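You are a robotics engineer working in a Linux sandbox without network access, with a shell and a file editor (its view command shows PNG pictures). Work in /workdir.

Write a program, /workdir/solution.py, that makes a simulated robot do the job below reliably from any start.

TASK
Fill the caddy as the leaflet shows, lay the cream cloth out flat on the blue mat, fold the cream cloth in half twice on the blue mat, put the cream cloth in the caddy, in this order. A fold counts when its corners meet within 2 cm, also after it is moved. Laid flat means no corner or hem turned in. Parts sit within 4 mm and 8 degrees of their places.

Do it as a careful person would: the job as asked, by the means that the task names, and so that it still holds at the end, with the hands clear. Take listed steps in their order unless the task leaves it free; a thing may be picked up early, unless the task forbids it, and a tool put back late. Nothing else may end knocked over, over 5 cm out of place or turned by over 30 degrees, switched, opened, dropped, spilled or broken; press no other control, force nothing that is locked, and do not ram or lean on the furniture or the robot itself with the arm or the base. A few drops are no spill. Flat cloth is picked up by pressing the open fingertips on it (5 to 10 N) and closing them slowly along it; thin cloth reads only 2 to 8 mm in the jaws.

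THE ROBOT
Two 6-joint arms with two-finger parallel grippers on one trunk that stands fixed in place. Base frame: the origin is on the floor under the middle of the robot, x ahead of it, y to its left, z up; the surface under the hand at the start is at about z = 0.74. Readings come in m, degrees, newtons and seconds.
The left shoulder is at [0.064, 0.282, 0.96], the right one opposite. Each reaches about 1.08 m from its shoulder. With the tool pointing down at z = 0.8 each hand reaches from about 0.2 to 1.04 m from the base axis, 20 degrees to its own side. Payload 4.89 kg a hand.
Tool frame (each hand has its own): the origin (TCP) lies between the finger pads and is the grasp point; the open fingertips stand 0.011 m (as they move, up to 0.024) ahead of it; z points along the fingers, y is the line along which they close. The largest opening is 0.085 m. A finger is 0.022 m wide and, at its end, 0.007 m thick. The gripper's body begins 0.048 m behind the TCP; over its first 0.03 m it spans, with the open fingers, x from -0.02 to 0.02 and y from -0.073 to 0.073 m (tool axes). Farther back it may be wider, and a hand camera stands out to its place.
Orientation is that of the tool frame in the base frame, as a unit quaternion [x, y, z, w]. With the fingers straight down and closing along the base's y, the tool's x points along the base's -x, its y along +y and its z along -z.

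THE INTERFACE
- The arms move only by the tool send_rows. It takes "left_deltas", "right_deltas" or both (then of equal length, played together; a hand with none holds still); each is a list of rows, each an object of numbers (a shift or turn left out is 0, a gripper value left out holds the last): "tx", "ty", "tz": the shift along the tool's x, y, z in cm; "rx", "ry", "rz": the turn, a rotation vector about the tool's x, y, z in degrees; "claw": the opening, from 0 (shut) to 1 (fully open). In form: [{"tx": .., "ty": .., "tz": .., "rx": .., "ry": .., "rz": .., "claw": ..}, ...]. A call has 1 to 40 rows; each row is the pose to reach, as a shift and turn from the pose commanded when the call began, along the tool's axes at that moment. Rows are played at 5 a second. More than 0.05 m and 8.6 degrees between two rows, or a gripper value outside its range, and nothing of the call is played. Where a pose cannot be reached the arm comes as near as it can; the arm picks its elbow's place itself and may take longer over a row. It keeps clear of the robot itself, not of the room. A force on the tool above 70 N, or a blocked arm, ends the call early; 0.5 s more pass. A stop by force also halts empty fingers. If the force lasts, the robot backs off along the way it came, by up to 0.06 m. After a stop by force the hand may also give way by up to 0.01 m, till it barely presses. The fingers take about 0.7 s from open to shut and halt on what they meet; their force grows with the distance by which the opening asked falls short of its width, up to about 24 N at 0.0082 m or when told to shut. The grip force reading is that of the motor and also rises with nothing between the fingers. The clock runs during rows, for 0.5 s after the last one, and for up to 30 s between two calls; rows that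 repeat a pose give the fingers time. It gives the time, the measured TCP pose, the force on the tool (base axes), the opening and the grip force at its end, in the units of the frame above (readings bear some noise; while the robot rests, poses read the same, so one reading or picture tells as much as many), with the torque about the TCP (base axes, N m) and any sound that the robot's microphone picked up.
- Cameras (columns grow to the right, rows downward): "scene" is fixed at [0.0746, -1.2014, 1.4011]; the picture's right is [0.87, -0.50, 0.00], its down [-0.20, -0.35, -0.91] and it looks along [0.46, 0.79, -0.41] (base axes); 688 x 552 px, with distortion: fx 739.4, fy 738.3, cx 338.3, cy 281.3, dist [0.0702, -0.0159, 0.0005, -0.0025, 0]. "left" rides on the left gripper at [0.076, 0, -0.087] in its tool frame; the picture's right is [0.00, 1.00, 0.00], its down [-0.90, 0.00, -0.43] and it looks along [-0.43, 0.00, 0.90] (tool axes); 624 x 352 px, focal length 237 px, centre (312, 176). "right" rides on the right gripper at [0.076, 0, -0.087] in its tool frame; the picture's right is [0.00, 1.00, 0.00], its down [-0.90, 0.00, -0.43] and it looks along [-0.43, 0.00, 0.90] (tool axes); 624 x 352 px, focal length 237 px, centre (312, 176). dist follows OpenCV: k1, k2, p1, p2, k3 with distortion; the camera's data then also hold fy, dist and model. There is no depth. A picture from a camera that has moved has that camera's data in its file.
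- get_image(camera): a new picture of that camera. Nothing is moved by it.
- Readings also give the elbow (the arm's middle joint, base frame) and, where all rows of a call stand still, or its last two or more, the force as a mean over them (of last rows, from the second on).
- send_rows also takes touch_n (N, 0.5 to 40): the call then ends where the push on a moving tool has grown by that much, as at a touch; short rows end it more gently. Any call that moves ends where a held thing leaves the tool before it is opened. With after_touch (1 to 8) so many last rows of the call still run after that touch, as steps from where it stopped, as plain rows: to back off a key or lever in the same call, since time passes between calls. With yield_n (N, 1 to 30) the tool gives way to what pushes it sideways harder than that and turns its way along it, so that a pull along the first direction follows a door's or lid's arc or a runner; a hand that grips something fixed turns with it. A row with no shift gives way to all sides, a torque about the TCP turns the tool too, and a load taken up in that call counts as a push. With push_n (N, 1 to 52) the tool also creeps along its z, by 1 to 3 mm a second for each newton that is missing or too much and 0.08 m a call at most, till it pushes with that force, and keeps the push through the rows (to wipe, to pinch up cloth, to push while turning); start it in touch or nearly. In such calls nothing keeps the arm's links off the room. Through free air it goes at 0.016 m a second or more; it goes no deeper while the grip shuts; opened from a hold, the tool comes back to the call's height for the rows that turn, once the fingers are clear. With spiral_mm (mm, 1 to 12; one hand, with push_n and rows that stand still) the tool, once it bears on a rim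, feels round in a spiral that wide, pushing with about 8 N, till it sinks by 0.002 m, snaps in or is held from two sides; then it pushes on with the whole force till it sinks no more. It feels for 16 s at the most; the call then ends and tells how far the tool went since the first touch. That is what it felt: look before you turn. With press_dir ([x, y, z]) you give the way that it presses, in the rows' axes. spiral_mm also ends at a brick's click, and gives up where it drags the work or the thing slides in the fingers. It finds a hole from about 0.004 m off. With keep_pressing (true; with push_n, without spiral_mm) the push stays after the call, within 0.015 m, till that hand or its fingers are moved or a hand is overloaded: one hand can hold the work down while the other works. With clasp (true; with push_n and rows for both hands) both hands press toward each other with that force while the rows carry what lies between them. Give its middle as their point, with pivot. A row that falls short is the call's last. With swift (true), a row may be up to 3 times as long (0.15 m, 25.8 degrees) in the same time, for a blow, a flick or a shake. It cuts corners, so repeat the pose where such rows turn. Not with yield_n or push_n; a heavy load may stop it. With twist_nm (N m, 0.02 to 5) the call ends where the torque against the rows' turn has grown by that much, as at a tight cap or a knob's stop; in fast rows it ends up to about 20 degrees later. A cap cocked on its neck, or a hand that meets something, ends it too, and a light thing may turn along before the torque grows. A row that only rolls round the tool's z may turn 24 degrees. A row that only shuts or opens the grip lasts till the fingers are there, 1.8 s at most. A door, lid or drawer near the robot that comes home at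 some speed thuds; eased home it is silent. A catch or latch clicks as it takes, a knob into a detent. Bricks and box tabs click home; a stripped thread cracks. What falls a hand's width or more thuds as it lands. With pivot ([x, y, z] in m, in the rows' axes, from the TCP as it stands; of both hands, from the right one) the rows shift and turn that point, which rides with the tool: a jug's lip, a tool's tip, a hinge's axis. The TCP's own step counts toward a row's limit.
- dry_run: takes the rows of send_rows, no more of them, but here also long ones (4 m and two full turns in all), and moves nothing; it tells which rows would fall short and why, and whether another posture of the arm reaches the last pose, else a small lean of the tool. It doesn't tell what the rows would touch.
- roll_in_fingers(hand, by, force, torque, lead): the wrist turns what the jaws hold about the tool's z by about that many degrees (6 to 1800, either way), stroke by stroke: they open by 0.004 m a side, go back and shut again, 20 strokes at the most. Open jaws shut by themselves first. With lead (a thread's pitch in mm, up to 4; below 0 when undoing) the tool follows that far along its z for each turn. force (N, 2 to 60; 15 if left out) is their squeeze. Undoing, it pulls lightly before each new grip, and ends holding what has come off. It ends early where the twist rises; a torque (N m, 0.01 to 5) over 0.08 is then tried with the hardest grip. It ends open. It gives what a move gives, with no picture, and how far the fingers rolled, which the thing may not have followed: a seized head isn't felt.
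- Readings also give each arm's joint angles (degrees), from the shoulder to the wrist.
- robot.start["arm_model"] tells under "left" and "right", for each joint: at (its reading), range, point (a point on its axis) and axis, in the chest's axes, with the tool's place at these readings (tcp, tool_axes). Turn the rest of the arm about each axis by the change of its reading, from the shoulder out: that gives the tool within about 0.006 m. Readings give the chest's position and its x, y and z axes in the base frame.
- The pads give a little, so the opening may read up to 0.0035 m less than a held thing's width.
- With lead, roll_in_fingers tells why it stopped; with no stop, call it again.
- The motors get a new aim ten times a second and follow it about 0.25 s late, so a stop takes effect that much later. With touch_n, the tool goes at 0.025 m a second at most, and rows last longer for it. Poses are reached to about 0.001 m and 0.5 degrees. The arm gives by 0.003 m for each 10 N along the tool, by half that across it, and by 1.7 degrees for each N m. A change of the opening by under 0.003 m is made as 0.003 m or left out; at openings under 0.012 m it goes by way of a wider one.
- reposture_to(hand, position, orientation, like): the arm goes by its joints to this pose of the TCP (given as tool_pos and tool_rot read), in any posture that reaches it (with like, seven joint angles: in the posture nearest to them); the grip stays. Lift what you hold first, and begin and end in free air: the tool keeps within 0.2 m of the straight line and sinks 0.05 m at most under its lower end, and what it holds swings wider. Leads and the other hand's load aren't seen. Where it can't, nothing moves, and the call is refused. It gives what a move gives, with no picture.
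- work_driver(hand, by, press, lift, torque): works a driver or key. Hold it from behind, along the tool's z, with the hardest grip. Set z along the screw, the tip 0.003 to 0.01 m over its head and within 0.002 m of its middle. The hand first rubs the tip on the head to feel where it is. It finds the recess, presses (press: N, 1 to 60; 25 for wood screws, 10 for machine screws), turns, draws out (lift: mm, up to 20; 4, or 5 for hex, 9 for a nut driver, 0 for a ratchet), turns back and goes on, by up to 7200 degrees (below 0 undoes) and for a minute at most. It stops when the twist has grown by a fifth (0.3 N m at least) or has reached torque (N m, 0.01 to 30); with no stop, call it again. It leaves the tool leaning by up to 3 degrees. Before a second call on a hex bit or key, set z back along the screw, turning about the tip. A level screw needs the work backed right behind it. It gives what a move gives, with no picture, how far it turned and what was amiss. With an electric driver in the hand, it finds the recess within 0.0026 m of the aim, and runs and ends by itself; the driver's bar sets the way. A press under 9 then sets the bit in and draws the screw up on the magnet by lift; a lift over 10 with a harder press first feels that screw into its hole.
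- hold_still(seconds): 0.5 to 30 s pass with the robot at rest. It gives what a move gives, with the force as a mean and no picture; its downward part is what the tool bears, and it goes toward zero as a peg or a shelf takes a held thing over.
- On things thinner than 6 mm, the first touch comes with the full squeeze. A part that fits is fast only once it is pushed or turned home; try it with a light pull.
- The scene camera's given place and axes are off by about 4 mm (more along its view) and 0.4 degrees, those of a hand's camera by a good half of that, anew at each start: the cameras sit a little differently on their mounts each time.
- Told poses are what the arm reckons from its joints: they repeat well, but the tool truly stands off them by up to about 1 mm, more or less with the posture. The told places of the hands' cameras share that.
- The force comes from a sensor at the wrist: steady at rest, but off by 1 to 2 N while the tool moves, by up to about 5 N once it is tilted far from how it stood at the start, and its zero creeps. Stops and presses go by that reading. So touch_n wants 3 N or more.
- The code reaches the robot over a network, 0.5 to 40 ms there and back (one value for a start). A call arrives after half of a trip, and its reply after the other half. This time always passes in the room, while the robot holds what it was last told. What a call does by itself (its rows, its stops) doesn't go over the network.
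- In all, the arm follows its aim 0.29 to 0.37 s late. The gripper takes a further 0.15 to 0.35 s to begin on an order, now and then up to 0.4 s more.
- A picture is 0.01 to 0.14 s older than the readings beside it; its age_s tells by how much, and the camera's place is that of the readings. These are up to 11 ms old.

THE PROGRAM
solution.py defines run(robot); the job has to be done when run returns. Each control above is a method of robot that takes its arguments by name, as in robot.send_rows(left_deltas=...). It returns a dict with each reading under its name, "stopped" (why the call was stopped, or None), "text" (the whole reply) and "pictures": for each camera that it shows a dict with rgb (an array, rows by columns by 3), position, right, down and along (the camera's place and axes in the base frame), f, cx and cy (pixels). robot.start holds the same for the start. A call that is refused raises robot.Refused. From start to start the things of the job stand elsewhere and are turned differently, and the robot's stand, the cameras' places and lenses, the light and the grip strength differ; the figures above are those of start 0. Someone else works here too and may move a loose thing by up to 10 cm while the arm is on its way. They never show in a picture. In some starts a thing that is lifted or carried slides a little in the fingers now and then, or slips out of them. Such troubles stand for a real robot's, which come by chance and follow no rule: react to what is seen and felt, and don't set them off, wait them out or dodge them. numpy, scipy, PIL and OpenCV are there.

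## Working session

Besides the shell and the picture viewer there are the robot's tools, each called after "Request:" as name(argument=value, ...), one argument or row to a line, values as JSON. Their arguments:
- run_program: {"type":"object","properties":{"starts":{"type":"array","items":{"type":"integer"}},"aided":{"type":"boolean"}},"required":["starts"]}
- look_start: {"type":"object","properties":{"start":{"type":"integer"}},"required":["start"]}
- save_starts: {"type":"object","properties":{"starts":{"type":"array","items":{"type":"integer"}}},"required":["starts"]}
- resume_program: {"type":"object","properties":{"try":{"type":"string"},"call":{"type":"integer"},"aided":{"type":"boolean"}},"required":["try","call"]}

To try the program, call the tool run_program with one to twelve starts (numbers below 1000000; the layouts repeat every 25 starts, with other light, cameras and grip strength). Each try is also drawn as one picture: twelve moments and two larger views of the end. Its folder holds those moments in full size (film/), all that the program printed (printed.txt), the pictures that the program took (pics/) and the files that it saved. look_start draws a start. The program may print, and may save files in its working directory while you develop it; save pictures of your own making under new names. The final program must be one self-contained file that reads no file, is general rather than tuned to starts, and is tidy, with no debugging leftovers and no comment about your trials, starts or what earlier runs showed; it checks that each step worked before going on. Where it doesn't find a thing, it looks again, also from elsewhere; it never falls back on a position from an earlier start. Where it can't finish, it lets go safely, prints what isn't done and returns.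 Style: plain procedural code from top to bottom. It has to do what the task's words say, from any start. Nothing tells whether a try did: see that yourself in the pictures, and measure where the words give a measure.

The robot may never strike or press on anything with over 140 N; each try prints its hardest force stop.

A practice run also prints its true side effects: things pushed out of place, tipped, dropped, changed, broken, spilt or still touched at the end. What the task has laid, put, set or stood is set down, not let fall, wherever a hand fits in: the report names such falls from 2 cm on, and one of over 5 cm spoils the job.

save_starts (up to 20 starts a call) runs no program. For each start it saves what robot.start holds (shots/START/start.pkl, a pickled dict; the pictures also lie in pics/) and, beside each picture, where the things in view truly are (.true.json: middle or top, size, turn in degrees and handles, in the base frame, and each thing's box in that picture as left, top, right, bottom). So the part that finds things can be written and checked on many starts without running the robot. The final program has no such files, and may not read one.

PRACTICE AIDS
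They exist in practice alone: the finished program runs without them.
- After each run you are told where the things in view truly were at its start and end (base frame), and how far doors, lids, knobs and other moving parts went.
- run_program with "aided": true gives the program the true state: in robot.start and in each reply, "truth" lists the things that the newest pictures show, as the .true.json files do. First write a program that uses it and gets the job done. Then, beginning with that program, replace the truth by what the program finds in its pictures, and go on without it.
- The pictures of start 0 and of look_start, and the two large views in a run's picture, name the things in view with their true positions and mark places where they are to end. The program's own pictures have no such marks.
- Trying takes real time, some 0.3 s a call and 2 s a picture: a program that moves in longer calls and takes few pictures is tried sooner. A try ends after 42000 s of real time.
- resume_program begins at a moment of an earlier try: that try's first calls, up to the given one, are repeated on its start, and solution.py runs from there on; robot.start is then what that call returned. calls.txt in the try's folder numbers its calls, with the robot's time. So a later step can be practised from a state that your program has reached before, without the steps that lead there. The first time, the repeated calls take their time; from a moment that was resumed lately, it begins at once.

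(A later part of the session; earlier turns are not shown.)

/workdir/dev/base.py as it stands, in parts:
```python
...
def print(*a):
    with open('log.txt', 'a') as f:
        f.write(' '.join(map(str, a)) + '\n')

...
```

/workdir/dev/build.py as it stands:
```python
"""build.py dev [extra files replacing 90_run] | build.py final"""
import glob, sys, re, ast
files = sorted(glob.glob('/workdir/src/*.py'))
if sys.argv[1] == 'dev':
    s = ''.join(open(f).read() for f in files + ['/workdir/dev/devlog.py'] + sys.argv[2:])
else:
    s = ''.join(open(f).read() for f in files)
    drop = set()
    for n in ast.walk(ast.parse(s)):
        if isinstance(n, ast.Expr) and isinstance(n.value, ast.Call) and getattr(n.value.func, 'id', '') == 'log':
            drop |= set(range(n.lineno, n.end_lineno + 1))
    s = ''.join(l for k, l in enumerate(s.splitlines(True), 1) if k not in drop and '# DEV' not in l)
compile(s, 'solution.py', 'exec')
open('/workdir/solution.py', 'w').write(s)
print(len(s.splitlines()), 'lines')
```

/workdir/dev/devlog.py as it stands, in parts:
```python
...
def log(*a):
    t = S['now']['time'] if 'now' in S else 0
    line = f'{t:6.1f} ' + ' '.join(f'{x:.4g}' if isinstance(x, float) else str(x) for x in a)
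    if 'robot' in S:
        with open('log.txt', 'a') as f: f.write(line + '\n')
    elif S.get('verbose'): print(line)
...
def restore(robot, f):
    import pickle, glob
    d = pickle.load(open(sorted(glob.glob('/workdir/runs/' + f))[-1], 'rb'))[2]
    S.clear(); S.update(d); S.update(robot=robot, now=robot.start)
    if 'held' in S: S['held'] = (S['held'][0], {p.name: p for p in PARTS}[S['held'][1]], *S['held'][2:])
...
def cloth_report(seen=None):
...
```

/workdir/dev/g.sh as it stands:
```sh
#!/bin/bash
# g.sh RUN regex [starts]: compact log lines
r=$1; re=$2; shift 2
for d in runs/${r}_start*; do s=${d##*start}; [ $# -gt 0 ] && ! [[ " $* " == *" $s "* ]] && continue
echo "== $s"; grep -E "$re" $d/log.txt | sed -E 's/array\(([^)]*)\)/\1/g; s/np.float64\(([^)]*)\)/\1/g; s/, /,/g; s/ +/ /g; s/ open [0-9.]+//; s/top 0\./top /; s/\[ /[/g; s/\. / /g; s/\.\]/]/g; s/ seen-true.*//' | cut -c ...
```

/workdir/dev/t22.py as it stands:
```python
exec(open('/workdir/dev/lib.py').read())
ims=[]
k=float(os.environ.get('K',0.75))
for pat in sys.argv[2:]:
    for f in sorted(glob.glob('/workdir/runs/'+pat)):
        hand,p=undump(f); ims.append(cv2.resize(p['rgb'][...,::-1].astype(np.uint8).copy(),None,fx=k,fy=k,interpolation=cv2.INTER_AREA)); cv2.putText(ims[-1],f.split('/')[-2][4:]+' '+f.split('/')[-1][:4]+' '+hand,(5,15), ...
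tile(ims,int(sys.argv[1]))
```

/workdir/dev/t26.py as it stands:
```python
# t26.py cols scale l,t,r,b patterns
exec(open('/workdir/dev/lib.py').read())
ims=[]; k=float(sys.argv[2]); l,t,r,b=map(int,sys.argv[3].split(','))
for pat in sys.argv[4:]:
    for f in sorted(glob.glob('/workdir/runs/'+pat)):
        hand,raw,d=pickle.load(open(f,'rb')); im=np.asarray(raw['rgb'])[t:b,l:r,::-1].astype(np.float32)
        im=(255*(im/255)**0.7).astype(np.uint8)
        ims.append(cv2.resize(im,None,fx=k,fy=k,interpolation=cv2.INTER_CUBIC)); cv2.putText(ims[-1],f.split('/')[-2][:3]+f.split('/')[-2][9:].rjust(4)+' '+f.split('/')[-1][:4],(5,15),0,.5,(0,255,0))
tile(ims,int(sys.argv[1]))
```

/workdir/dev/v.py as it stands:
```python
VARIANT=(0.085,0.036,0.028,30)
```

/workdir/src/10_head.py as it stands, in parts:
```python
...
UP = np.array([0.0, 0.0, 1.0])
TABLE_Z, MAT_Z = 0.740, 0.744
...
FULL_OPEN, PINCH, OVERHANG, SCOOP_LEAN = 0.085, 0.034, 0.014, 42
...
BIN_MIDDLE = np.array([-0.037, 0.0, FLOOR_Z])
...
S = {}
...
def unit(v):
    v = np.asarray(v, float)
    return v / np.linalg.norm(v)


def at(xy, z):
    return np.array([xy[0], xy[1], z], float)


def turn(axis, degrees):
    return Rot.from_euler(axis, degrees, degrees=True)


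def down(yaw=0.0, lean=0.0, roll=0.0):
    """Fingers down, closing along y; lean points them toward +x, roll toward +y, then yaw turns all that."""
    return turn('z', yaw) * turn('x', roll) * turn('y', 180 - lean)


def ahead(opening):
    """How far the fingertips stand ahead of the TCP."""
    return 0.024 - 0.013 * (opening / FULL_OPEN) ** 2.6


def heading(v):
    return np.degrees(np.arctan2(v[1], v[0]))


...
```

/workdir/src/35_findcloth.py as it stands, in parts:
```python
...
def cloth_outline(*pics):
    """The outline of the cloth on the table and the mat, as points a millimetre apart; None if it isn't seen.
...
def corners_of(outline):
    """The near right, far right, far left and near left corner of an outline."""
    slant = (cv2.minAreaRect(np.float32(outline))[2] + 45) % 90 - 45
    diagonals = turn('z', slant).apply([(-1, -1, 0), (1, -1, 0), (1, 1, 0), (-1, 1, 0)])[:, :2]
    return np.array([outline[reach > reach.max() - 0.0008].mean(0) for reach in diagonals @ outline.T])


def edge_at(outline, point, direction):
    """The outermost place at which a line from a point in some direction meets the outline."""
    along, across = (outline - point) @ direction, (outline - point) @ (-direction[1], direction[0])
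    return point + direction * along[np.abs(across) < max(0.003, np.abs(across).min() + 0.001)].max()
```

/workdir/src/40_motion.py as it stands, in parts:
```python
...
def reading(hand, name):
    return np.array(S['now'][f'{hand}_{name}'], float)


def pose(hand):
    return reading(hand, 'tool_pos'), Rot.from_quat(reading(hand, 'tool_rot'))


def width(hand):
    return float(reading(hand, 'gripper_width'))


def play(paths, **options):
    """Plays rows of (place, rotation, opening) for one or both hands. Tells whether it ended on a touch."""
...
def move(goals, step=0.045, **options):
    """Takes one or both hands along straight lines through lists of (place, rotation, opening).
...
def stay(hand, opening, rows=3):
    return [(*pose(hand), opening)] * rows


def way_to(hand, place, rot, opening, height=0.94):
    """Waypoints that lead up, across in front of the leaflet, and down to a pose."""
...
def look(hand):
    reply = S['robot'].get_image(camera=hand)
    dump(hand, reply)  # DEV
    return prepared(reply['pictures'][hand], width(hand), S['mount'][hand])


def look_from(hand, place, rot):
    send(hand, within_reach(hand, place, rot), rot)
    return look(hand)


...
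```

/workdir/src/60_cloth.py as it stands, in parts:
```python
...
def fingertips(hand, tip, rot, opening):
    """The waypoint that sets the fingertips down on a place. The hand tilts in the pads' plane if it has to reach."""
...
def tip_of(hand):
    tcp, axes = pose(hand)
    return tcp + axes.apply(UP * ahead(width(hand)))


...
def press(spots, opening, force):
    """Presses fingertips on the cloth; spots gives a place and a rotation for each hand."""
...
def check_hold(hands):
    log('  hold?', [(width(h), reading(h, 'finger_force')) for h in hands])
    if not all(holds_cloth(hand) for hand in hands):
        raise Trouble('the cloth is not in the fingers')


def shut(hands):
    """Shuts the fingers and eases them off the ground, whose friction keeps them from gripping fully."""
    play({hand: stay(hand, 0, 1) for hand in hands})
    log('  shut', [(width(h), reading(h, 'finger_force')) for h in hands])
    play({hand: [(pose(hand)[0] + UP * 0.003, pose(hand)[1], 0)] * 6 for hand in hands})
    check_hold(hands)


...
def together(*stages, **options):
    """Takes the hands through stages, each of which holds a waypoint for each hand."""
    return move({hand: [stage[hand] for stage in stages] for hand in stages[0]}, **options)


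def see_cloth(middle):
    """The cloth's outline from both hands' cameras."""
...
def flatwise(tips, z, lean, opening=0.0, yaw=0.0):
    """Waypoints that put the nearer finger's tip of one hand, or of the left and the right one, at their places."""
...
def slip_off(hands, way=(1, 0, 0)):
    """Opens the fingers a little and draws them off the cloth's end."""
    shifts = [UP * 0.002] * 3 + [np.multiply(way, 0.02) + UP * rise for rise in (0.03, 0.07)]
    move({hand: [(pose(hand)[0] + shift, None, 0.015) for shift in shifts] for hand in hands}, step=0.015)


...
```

View /workdir/view/a.png

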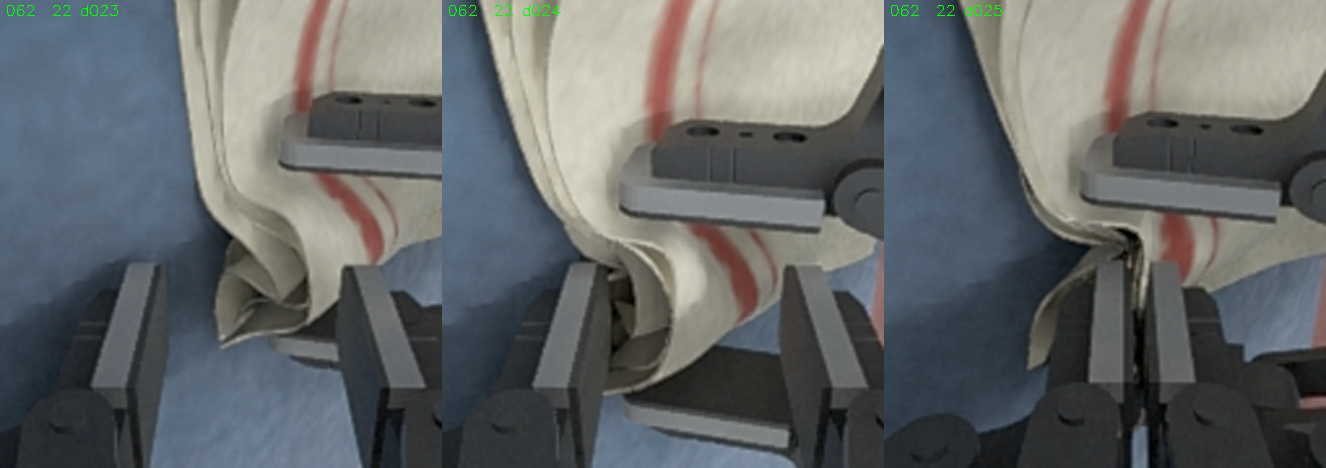

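```bash
cd /workdir
cat > dev/p3.py <<'E'

def arch(outline):
    gap, push, inset, lean = S['V'][:4]
    corners = corners_of(outline)
    edge = edge_at(outline, np.array([corners[:, 0].mean(), corners[1, 1] + inset]), np.array([1.0, 0]))
    rot = turn('y', 2) * turn('x', -lean) * down(-90)

    def astride(opening, rise):
        heel = rot.apply((0.011, 0, ahead(opening)))
        return at(edge - (gap - 0.005 - opening / 2, 0), MAT_Z + 0.0005 + rise) - heel, rot, opening

    move({'left': way_to('left', *astride(gap, 0.05)) + [astride(gap, 0.012), astride(gap, 0.002)]})
    floor = [float(v) for v in rot.inv().apply(-UP)]
    for _ in range(6):
        play({'left': stay('left', gap)}, push_n=6, press_dir=floor)
        if reading('left', 'contact_force')[2] > 4:
            break
    log('  pressed', pose('left')[0] - astride(gap, 0)[0], reading('left', 'contact_force'), reading('left', 'torque'))
    rise = (pose('left')[0] - astride(gap, 0)[0])[2]
    play({'left': [astride(opening, rise) for opening in np.r_[np.linspace(gap, gap - push, 7)[1:], gap - push, gap - push]]}, push_n=6, press_dir=floor)
    log('  pushed', width('left'), reading('left', 'contact_force'), cloth_report())
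    return edge[0] - gap + 0.005 + width('left') / 2

def unarch():
    move({'left': [(pose('left')[0] + shift, None, None) for shift in ((0, 0.005, 0.02), (0, 0.05, 0.08), (0, 0.15, 0.15))]}, step=0.02)

def stow(outline):
    move({'right': way_to('right', at(corners_of(outline)[1] - (0.05, 0.2), 0.9), down(0, 0, 30), 0.035)})
    if S['V'][4]:
        arch(outline)
        unarch()
        outline = see_cloth(outline.mean(0))
        move({'right': way_to('right', at(corners_of(outline)[1] - (0.05, 0.2), 0.9), down(0, 0, 30), 0.035)})
    corners = corners_of(outline)
    crest = arch(outline) + S['V'][5]
    side = edge_at(outline, np.array([crest, corners[:, 1].mean()]), np.array([0, -1.0]))

    def jaw(tip, z, lean, opening, yaw=90):
        return flatwise({'right': tip}, z, lean, opening, yaw)

    together(jaw(side - (0, 0.04), 0.80, 55, 0.035), jaw(side - (0, 0.015), 0.7505, 55, 0.035))
    look('right')
    together(jaw(side + (0, 0.012), 0.7505, 55, 0.035), step=0.008)
    look('right')
    together(jaw(side + (0, 0.022), 0.754, 55, 0.035), step=0.005)
    look('right')
    log('  in', tip_of('right'), reading('left', 'contact_force'), reading('right', 'contact_force'), cloth_report())
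    together(*[jaw(side + (0, 0.024), z, 55, opening) for z, opening in ((0.758, 0.028), (0.762, 0.02), (0.764, 0.01), (0.764, 0.006), (0.764, 0.006), (0.764, 0.006))])
    play({'right': stay('right', 0, 1)})
    look('right')
    check_hold(['right'])
    log('  gathered', cloth_report())
    unarch()
    look('right')
    log('  alone', cloth_report())
    place, rot = S['caddy']
    middle, yaw = place + rot.apply(BIN_MIDDLE), heading(rot.apply((0, 1, 0)))
    dx = crest - corners[:, 0].mean()

    def over_bin(y, z, lean):
        return jaw(middle + rot.apply((dx, y, 0)), z, lean, 0, yaw)

    together(jaw(side, 0.775, 55, 0), over_bin(0.17, 0.81, 45), over_bin(0.10, 0.81, 40), step=0.015)
    look('right')
    log('  over', width('right'), cloth_report())
    together(over_bin(0.03, 0.79, 35), over_bin(-0.02, 0.77, 30), over_bin(-0.055, 0.753, 30), step=0.012)
    look('right')
    log('  laid', width('right'), cloth_report())
    slip_off(['right'], rot.apply((0, -1, 0)))
    look_from('right', middle + (0.02, 0, 0.17), down(0, -20))
    log('  END', cloth_report())

def run(robot):
    n = int(os.getcwd().split('start')[-1])
    restore(robot, f'055_start{n}/d019*')
    S['V'] = VARIANT
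    outline = cloth_outline(look('left'), look('right'))
    log('start', VARIANT, cloth_report())
    stow(outline)
E
echo "VARIANT=(0.085,0.036,0.028,30,1,0.003)" > dev/v.py; python3 dev/build.py dev dev/p3.py dev/v.py
```

```text
1582 lines
```

Request:
resume_program(
  try="055_start22",
  call=70,
  aided=true,
)

```text
start 22: the program ran to its end; ended at 196 s after 34 calls; force stops 0; side effects: none; picture: runs/063_start22/film.png
truly, at the start (base frame, m): blue starch bottle middle [0.719, 0.116, 0.803], turned -119.0 degrees; yellow stain stick middle [0.725, 0.19, 0.786], turned -103.0 degrees; round clothes brush middle [0.732, 0.266, 0.793], turned 7.0 degrees; green lint roll middle [0.911, 0.003, 0.79], turned 108.0 degrees; orange stopper middle [0.818, 0.143, 0.752], turned -146.0 degrees; cream cloth middle [0.53, 0.192, 0.74], its own corners [[0.394, 0.366, 0.717], [0.391, 0.026, 0.73], [0.669, 0.022, 0.745], [0.664, 0.364, 0.741]], 100% lying open; blue mat top [0.625, -0.155, 0.744], turned -90.0 degrees; caddy top [0.573, -0.525, 0.744], turned -90.0 degrees; caddy middle [0.61, -0.525, 0.772], turned -90.0 degrees
truly, at the end (base frame, m): blue starch bottle middle [0.719, 0.116, 0.803], turned -119.0 degrees; yellow stain stick middle [0.725, 0.19, 0.786], turned -103.0 degrees; round clothes brush middle [0.732, 0.266, 0.793], turned 7.0 degrees; green lint roll middle [0.911, 0.003, 0.79], turned 108.0 degrees; orange stopper middle [0.818, 0.143, 0.752], turned -146.0 degrees; cream cloth middle [0.569, -0.515, 0.75], its own corners [[0.608, -0.609, 0.75], [0.597, -0.585, 0.747], [0.588, -0.596, 0.746], [0.575, -0.565, 0.746]], 25% lying open; blue mat top [0.625, -0.155, 0.744], turned -90.0 degrees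; caddy top [0.573, -0.525, 0.744], turned -90.0 degrees; caddy middle [0.61, -0.525, 0.772], turned -90.0 degrees; leaflet middle [0.933, -0.306, 0.873], turned -102.0 degrees
```

```bash
cd /workdir; W=190 dev/g.sh 063 'push|cloth|in |hold|gath|alone|over|laid|END'; python3 dev/t26.py 4 2 220,100,390,280 '063_start22/d02[4-7]*'
```

```text
== 22
 141.8 pushed 0.0492 [3.2 -1.7 4.3] at [17,25,2] [[-3,3,1],[3,-1,0],[0,1,-1],[1,-4,1]] top 77 SPREAD 8
 143.0 SETTLED stopped in row 4 (left hand): the held thing left the tool; the commanded pose is now the measured one [(0.0492,0.)]
 150.3 cloth 0.02256 at [28,23,2] [[3,3,0],[3,-1,-1],[-8,1,-1],[3,-4,1]] top 765 SPREAD 12
 162.9 pushed 0.0499 [2.6 -0.3 11.6] at [-4,23,3] [[-1,3,1],[0,-1,-2],[-2,2,-2],[3,-5,3]] top 784 SPREAD 10
 167.7 in [0.6061 -0.1022 0.7678] [4 0.7 12.1] [-0.7 -1.6 0.1] at [-6,36,10] [[-3,7,0],[-1,4,-8],[-8,-4,-9],[14,-9,18]] top 788 SPREAD 35
 175.3 hold? [(0.0043,3.6)]
 175.3 gathered at [-12,38,15] [[6,11,5],[-7,1,-3],[-13,5,-8],[15,-17,7]] top 781 SPREAD 39
 177.0 SETTLED stopped in row 6 (left hand): the held thing left the tool; the commanded pose is now the measured one [(0.0488,0.)]
 179.5 alone at [-12,39,14] [[8,11,6],[-7,0,-2],[-14,4,-7],[15,-14,2]] top 781 SPREAD 35
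 184.7 over 0.004 at [-39,-280,60] [[8,11,3],[-7,0,-3],[-14,1,-6],[14,-13,5]] top 828 SPREAD 33
 188.4 laid 0.0053 at [-34,-430,10] [[4,5,-2],[-5,-6,-7],[-17,19,-9],[20,-17,19]] top 777 SPREAD 59
 196.1 END at [-33,-434,3] [[5,4,0],[-4,-7,-1],[-17,24,-1],[16,-20,3]] top 765 SPREAD 55
```

View /workdir/view/a.png

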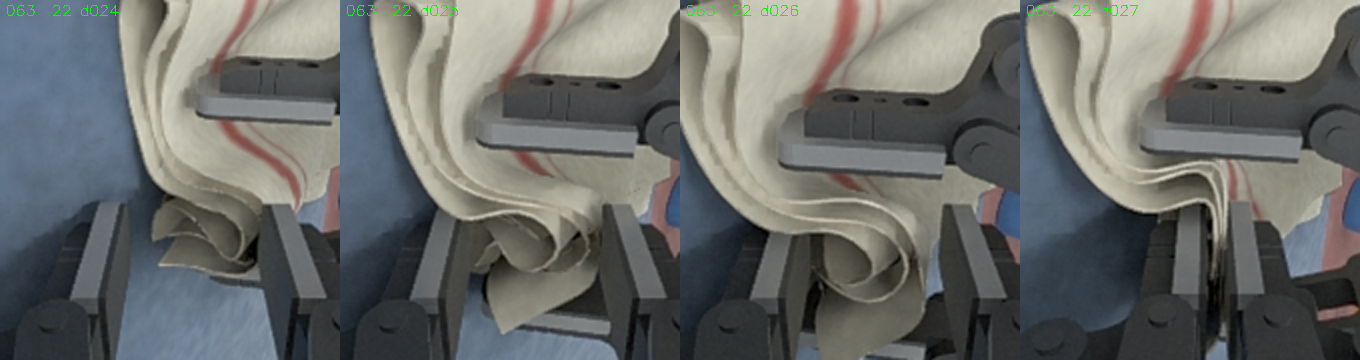

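```bash
cd /workdir
cat > dev/p4.py <<'E'

def stow(outline):
    gap, inset, high, roll = S['V'][:4]
    corners = corners_of(outline)
    middle = corners.mean(0)
    along = unit(corners[2] - corners[1])
    outward = np.array([along[1], -along[0]])
    edge = edge_at(outline, corners[1] + along * inset - outward * 0.05, outward)
    yaw = heading(outward)
    move({'left': way_to('left', np.array([0.56, corners[:, 1].max() + 0.38, 0.98]), down(), FULL_OPEN)})
    press({'right': (edge - outward * (gap / 2 - 0.005), turn('z', yaw) * turn('y', roll) * down(90))}, gap, 7)
    log('  pressed', reading('right', 'contact_force'), reading('right', 'torque'))
    tcp, axes = pose('right')
    play({'right': [(tcp - at(outward * (gap - opening) / 2, ahead(gap) - ahead(opening)), axes, opening)
                    for opening in np.r_[np.linspace(gap, 0.016, 7)[1:], 0.016, 0.016]]}, push_n=7)
    look('right')
    log('  pushed', cloth_report())
    play({'right': stay('right', 0.016, 3)}, push_n=2.5)
    shut(['right'])
    look('right')
    log('  gathered', cloth_report())
    place, rot = S['caddy']
    bin_middle = place + rot.apply(BIN_MIDDLE)
    bin_yaw = heading(rot.apply((0, -1, 0)))
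    grip = tip_of('right')
    dx = inset - 0.085

    def held_at(tip, yaw, lean=0.0, opening=0.0):
        return fingertips('right', tip, turn('z', yaw) * turn('y', lean) * down(90), opening)

    def over_bin(y, z, lean=0.0, opening=0.0):
        return held_at(at(bin_middle + rot.apply((dx, y, 0)), z), bin_yaw, lean, opening)

    tow = np.array([0.085, 0, 0])
    axle = grip - turn('z', yaw).apply(tow)
    radius = bin_middle[0] + dx - axle[0]
    way = []
    for angle in np.linspace(yaw, bin_yaw, 10)[1:]:
        a, a0 = np.radians([angle, yaw])
        tip = axle + radius * np.array([np.sin(a0) - np.sin(a), np.cos(a) - np.cos(a0), 0]) + turn('z', angle).apply(tow)
        way.append(held_at(at(tip, 0.757), angle, 10))
    move({'right': way}, step=0.015)
    look('right')
    log('  turned', radius, tip_of('right') - bin_middle, cloth_report())
    move({'right': [over_bin(0.20, 0.765, 10), over_bin(0.16, high, 10), over_bin(0.10, high, 10)]}, step=0.015)
    look('right'); S['robot'].get_image(camera='scene')
    log('  wall', cloth_report())
    move({'right': [over_bin(0.03, 0.775, 10), over_bin(-0.03, 0.76, 10), over_bin(-0.045, 0.753, 10)]}, step=0.015)
    look('right'); S['robot'].get_image(camera='scene')
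    log('  laid', cloth_report())
    move({'right': [over_bin(-0.045, 0.753, 10, 0.016)] * 2 + [over_bin(-0.045 + 0.008 - o / 2, 0.753, 0, o) for o in (0.026, 0.036, 0.046, 0.056, 0.056)]
          + [over_bin(-0.065, z, 0, 0.056) for z in (0.78, 0.82)]}, step=0.015)
    look_from('right', bin_middle + (0.02, 0, 0.17), down(0, -20))
    log('  END', cloth_report())

def run(robot):
    n = int(os.getcwd().split('start')[-1])
    restore(robot, f'055_start{n}/d019*')
    S['V'] = VARIANT
    outline = cloth_outline(look('left'), look('right'))
    log('start', VARIANT, cloth_report())
    stow(outline)
E
echo "VARIANT=(0.06,0.08,0.80,2)" > dev/v.py; python3 dev/build.py dev dev/p4.py dev/v.py
```

```text
1565 lines
```

Request:
resume_program(
  try="055_start22",
  call=70,
  aided=true,
)

```text
start 22: the program ran to its end; ended at 165 s after 24 calls; force stops 0; side effects: none; picture: runs/064_start22/film.png
truly, at the start (base frame, m): blue starch bottle middle [0.719, 0.116, 0.803], turned -119.0 degrees; yellow stain stick middle [0.725, 0.19, 0.786], turned -103.0 degrees; round clothes brush middle [0.732, 0.266, 0.793], turned 7.0 degrees; green lint roll middle [0.911, 0.003, 0.79], turned 108.0 degrees; orange stopper middle [0.818, 0.143, 0.752], turned -146.0 degrees; cream cloth middle [0.53, 0.192, 0.74], its own corners [[0.394, 0.366, 0.717], [0.391, 0.026, 0.73], [0.669, 0.022, 0.745], [0.664, 0.364, 0.741]], 100% lying open; blue mat top [0.625, -0.155, 0.744], turned -90.0 degrees; caddy top [0.573, -0.525, 0.744], turned -90.0 degrees; caddy middle [0.61, -0.525, 0.772], turned -90.0 degrees
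truly, at the end (base frame, m): blue starch bottle middle [0.719, 0.116, 0.803], turned -119.0 degrees; yellow stain stick middle [0.725, 0.19, 0.786], turned -103.0 degrees; round clothes brush middle [0.732, 0.266, 0.793], turned 7.0 degrees; green lint roll middle [0.911, 0.003, 0.79], turned 108.0 degrees; orange stopper middle [0.818, 0.143, 0.752], turned -146.0 degrees; cream cloth middle [0.569, -0.542, 0.752], its own corners [[0.493, -0.615, 0.746], [0.5, -0.613, 0.747], [0.505, -0.616, 0.746], [0.503, -0.603, 0.745]], 24% lying open; blue mat top [0.625, -0.155, 0.744], turned -90.0 degrees; caddy top [0.573, -0.525, 0.744], turned -90.0 degrees; caddy middle [0.61, -0.525, 0.772], turned -90.0 degrees; leaflet middle [0.933, -0.306, 0.873], turned -102.0 degrees
```

```bash
cd /workdir; W=150 dev/g.sh 064 .; python3 dev/t22.py 3 '064_start22/d02[2-7]*'
```

```text
== 22
 129.2 start (0.06,0.08,0.8,2) at [42,24,3] [[-3,3,1],[7,-1,-2],[-2,1,-2],[-3,-2,2]] top 762 SPREAD 11
 138.6 pressed [-2 -1.5 9.7] [0.03 0.01 -0.03]
 141.6 pushed at [40,39,9] [[-2,0,2],[4,6,-4],[-2,1,-8],[-2,-7,11]] top 778 SPREAD 21
 144.6 shut [(0.004,28.3)]
 146.5 hold? [(0.004,29.2)]
 146.5 gathered at [29,46,30] [[-1,0,5],[2,7,2],[2,4,-17],[-3,-12,9]] top 792 SPREAD 31
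 150.9 turned 0.02961 [-0.0052 0.3591 0.0125] at [-119,-43,31] [[0,1,4],[4,-2,2],[4,-2,-19],[-10,2,12]] top 799 SPREAD 34
 155.7 wall at [-121,-300,72] [[0,1,4],[5,-3,2],[3,-1,-21],[-9,3,14]] top 847 SPREAD 37
 158.9 laid at [-117,-447,25] [[0,0,8],[7,-4,1],[1,2,-23],[-10,1,15]] top 794 SPREAD 40
 165.3 END at [-125,-457,2] [[0,-1,1],[5,-4,0],[3,9,-1],[-7,-3,0]] top 775 SPREAD 16
```

View /workdir/view/a.png

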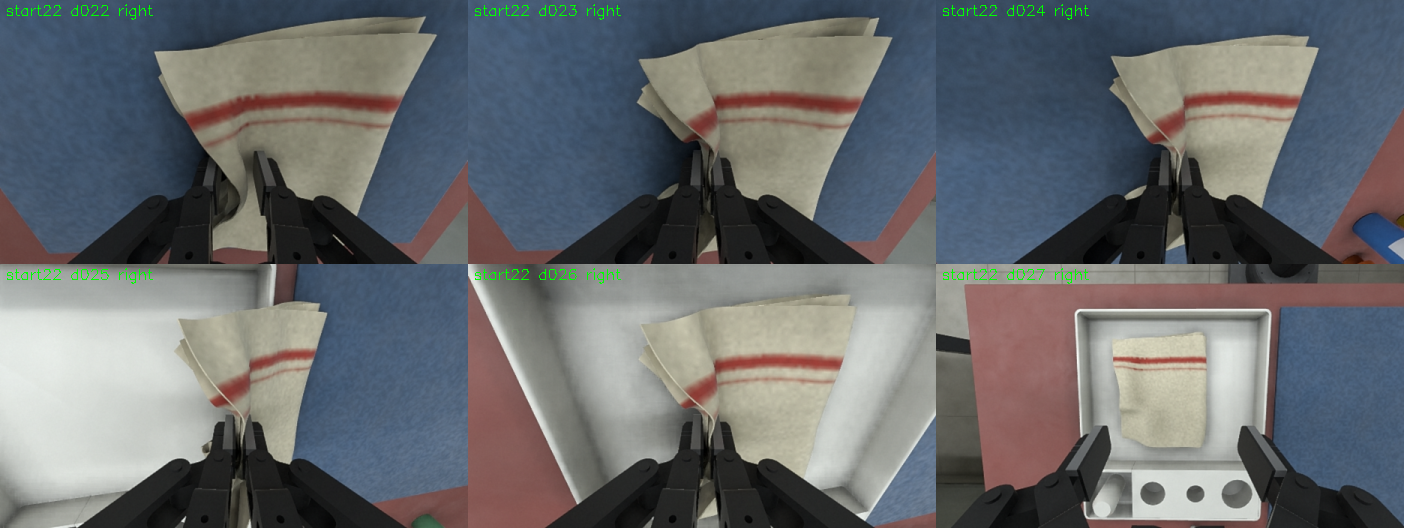

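```bash
cd /workdir
ls runs/064_start22/film runs/064_start22/pics | tr '\n' ' '; python3 dev/t26.py 1 3.5 210,70,380,260 '064_start22/d027*'; python3 - <<'E'
import cv2,glob
a=cv2.imread('/workdir/view/a.png')
f=sorted(glob.glob('/workdir/runs/064_start22/film/*'))[-2:]
ims=[a]+[cv2.imread(x) for x in f]
print([i.shape for i in ims])
h=a.shape[0]
ims=[cv2.resize(i,None,fx=h/i.shape[0],fy=h/i.shape[0]) for i in ims[:2]]
cv2.imwrite('/workdir/view/a.png',cv2.hconcat([i[:h-1] for i in ims]))
E
```

```text
runs/064_start22/film: 00_129s.png 01_136s.png 02_136s.png 03_145s.png 04_145s.png 05_156s.png 06_156s.png 07_156s.png 08_156s.png 09_159s.png 10_159s.png 11_165s.png  runs/064_start22/pics: 090_right.json 090_right.png 091_left.json 091_left.png 092_right.json 092_right.png 100_right.json 100_right.png 105_right.json 105_right.png 107_right.json 107_right.png 110_right.json 110_right.png 111_scene.json 111_scene.png 113_right.json 113_right.png 114_scene.json 114_scene.png 117_right.json 117_right.png [(665, 595, 3), (400, 640, 3), (400, 640, 3)]
```

View /workdir/view/a.png

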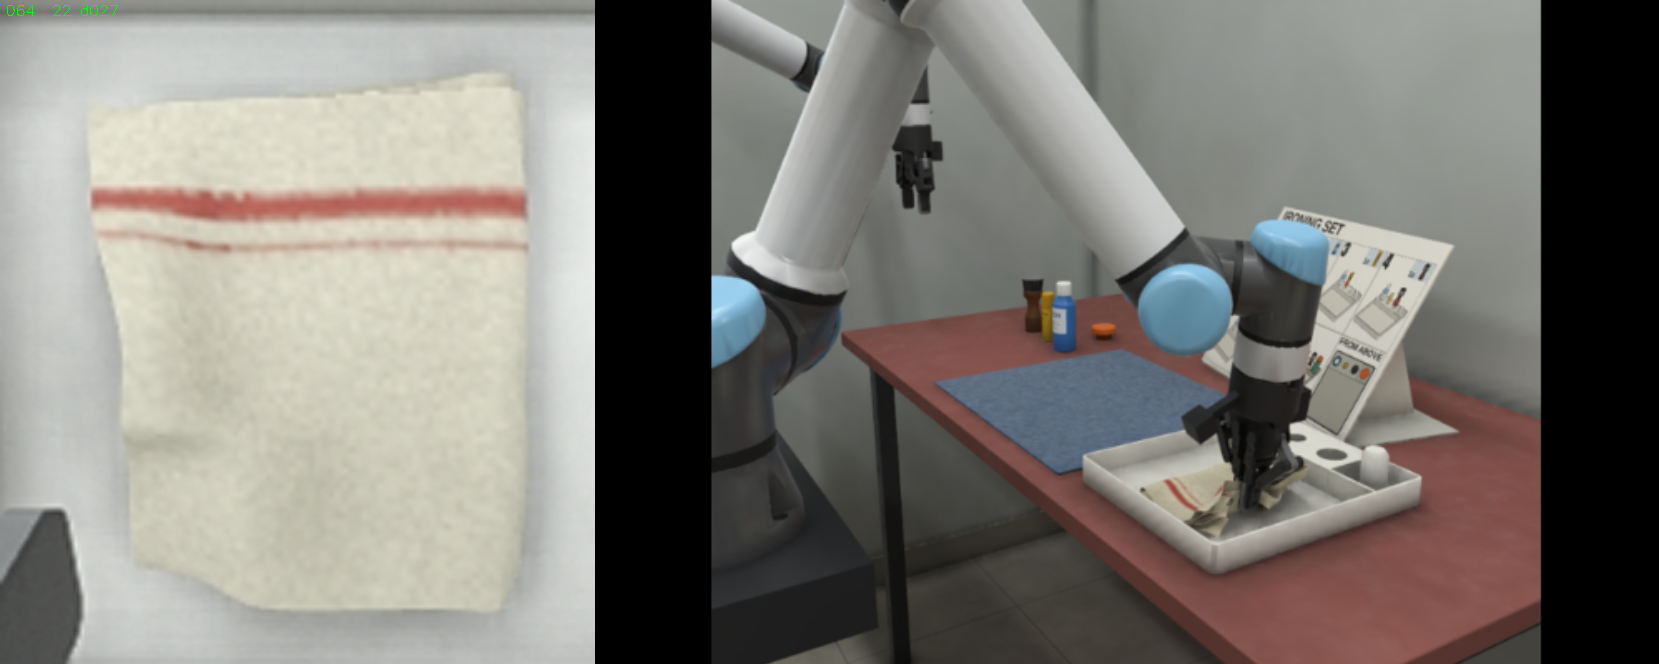

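```bash
cd /workdir; ls dev src; wc -l src/*
```

```text
dev:
60_cloth_old.py
60_cloth_v2.py
60_cloth_v3.py
60_cloth_v4.py
base.py
build.py
c1.py
c2.py
colstat.py
crop.py
devlog.py
e1.py
e10.py
e11.py
e12.py
e13.py
e14.py
e15.py
e16.py
e17.py
e18.py
e19.py
e2.py
e20.py
e21.py
e3.py
e4.py
e5.py
e6.py
e7.py
e8.py
e9.py
f2.sh
g.sh
last.sh
lib.py
mk.sh
p1.py
p2.py
p3.py
p4.py
pic.py
r1.py
sheet.py
show.sh
t1.py
t10.py
t11.py
t12.py
t13.py
t14.py
t15.py
t16.py
t17.py
t18.py
t19.py
t2.py
t20.py
t21.py
t22.py
t23.py
t24.py
t25.py
t26.py
t3.py
t4.py
t5.py
t6.py
t7.py
t8.py
t9.py
v.py
vs.py
z1.py
z2.py
z3.py
z4.py

src:
10_head.py
20_vision.py
30_findparts.py
35_findcloth.py
40_motion.py
50_parts.py
60_cloth.py
90_run.py
  100 src/10_head.py
  244 src/20_vision.py
  167 src/30_findparts.py
   41 src/35_findcloth.py
  157 src/40_motion.py
  356 src/50_parts.py
  357 src/60_cloth.py
   14 src/90_run.py
 1436 total
```

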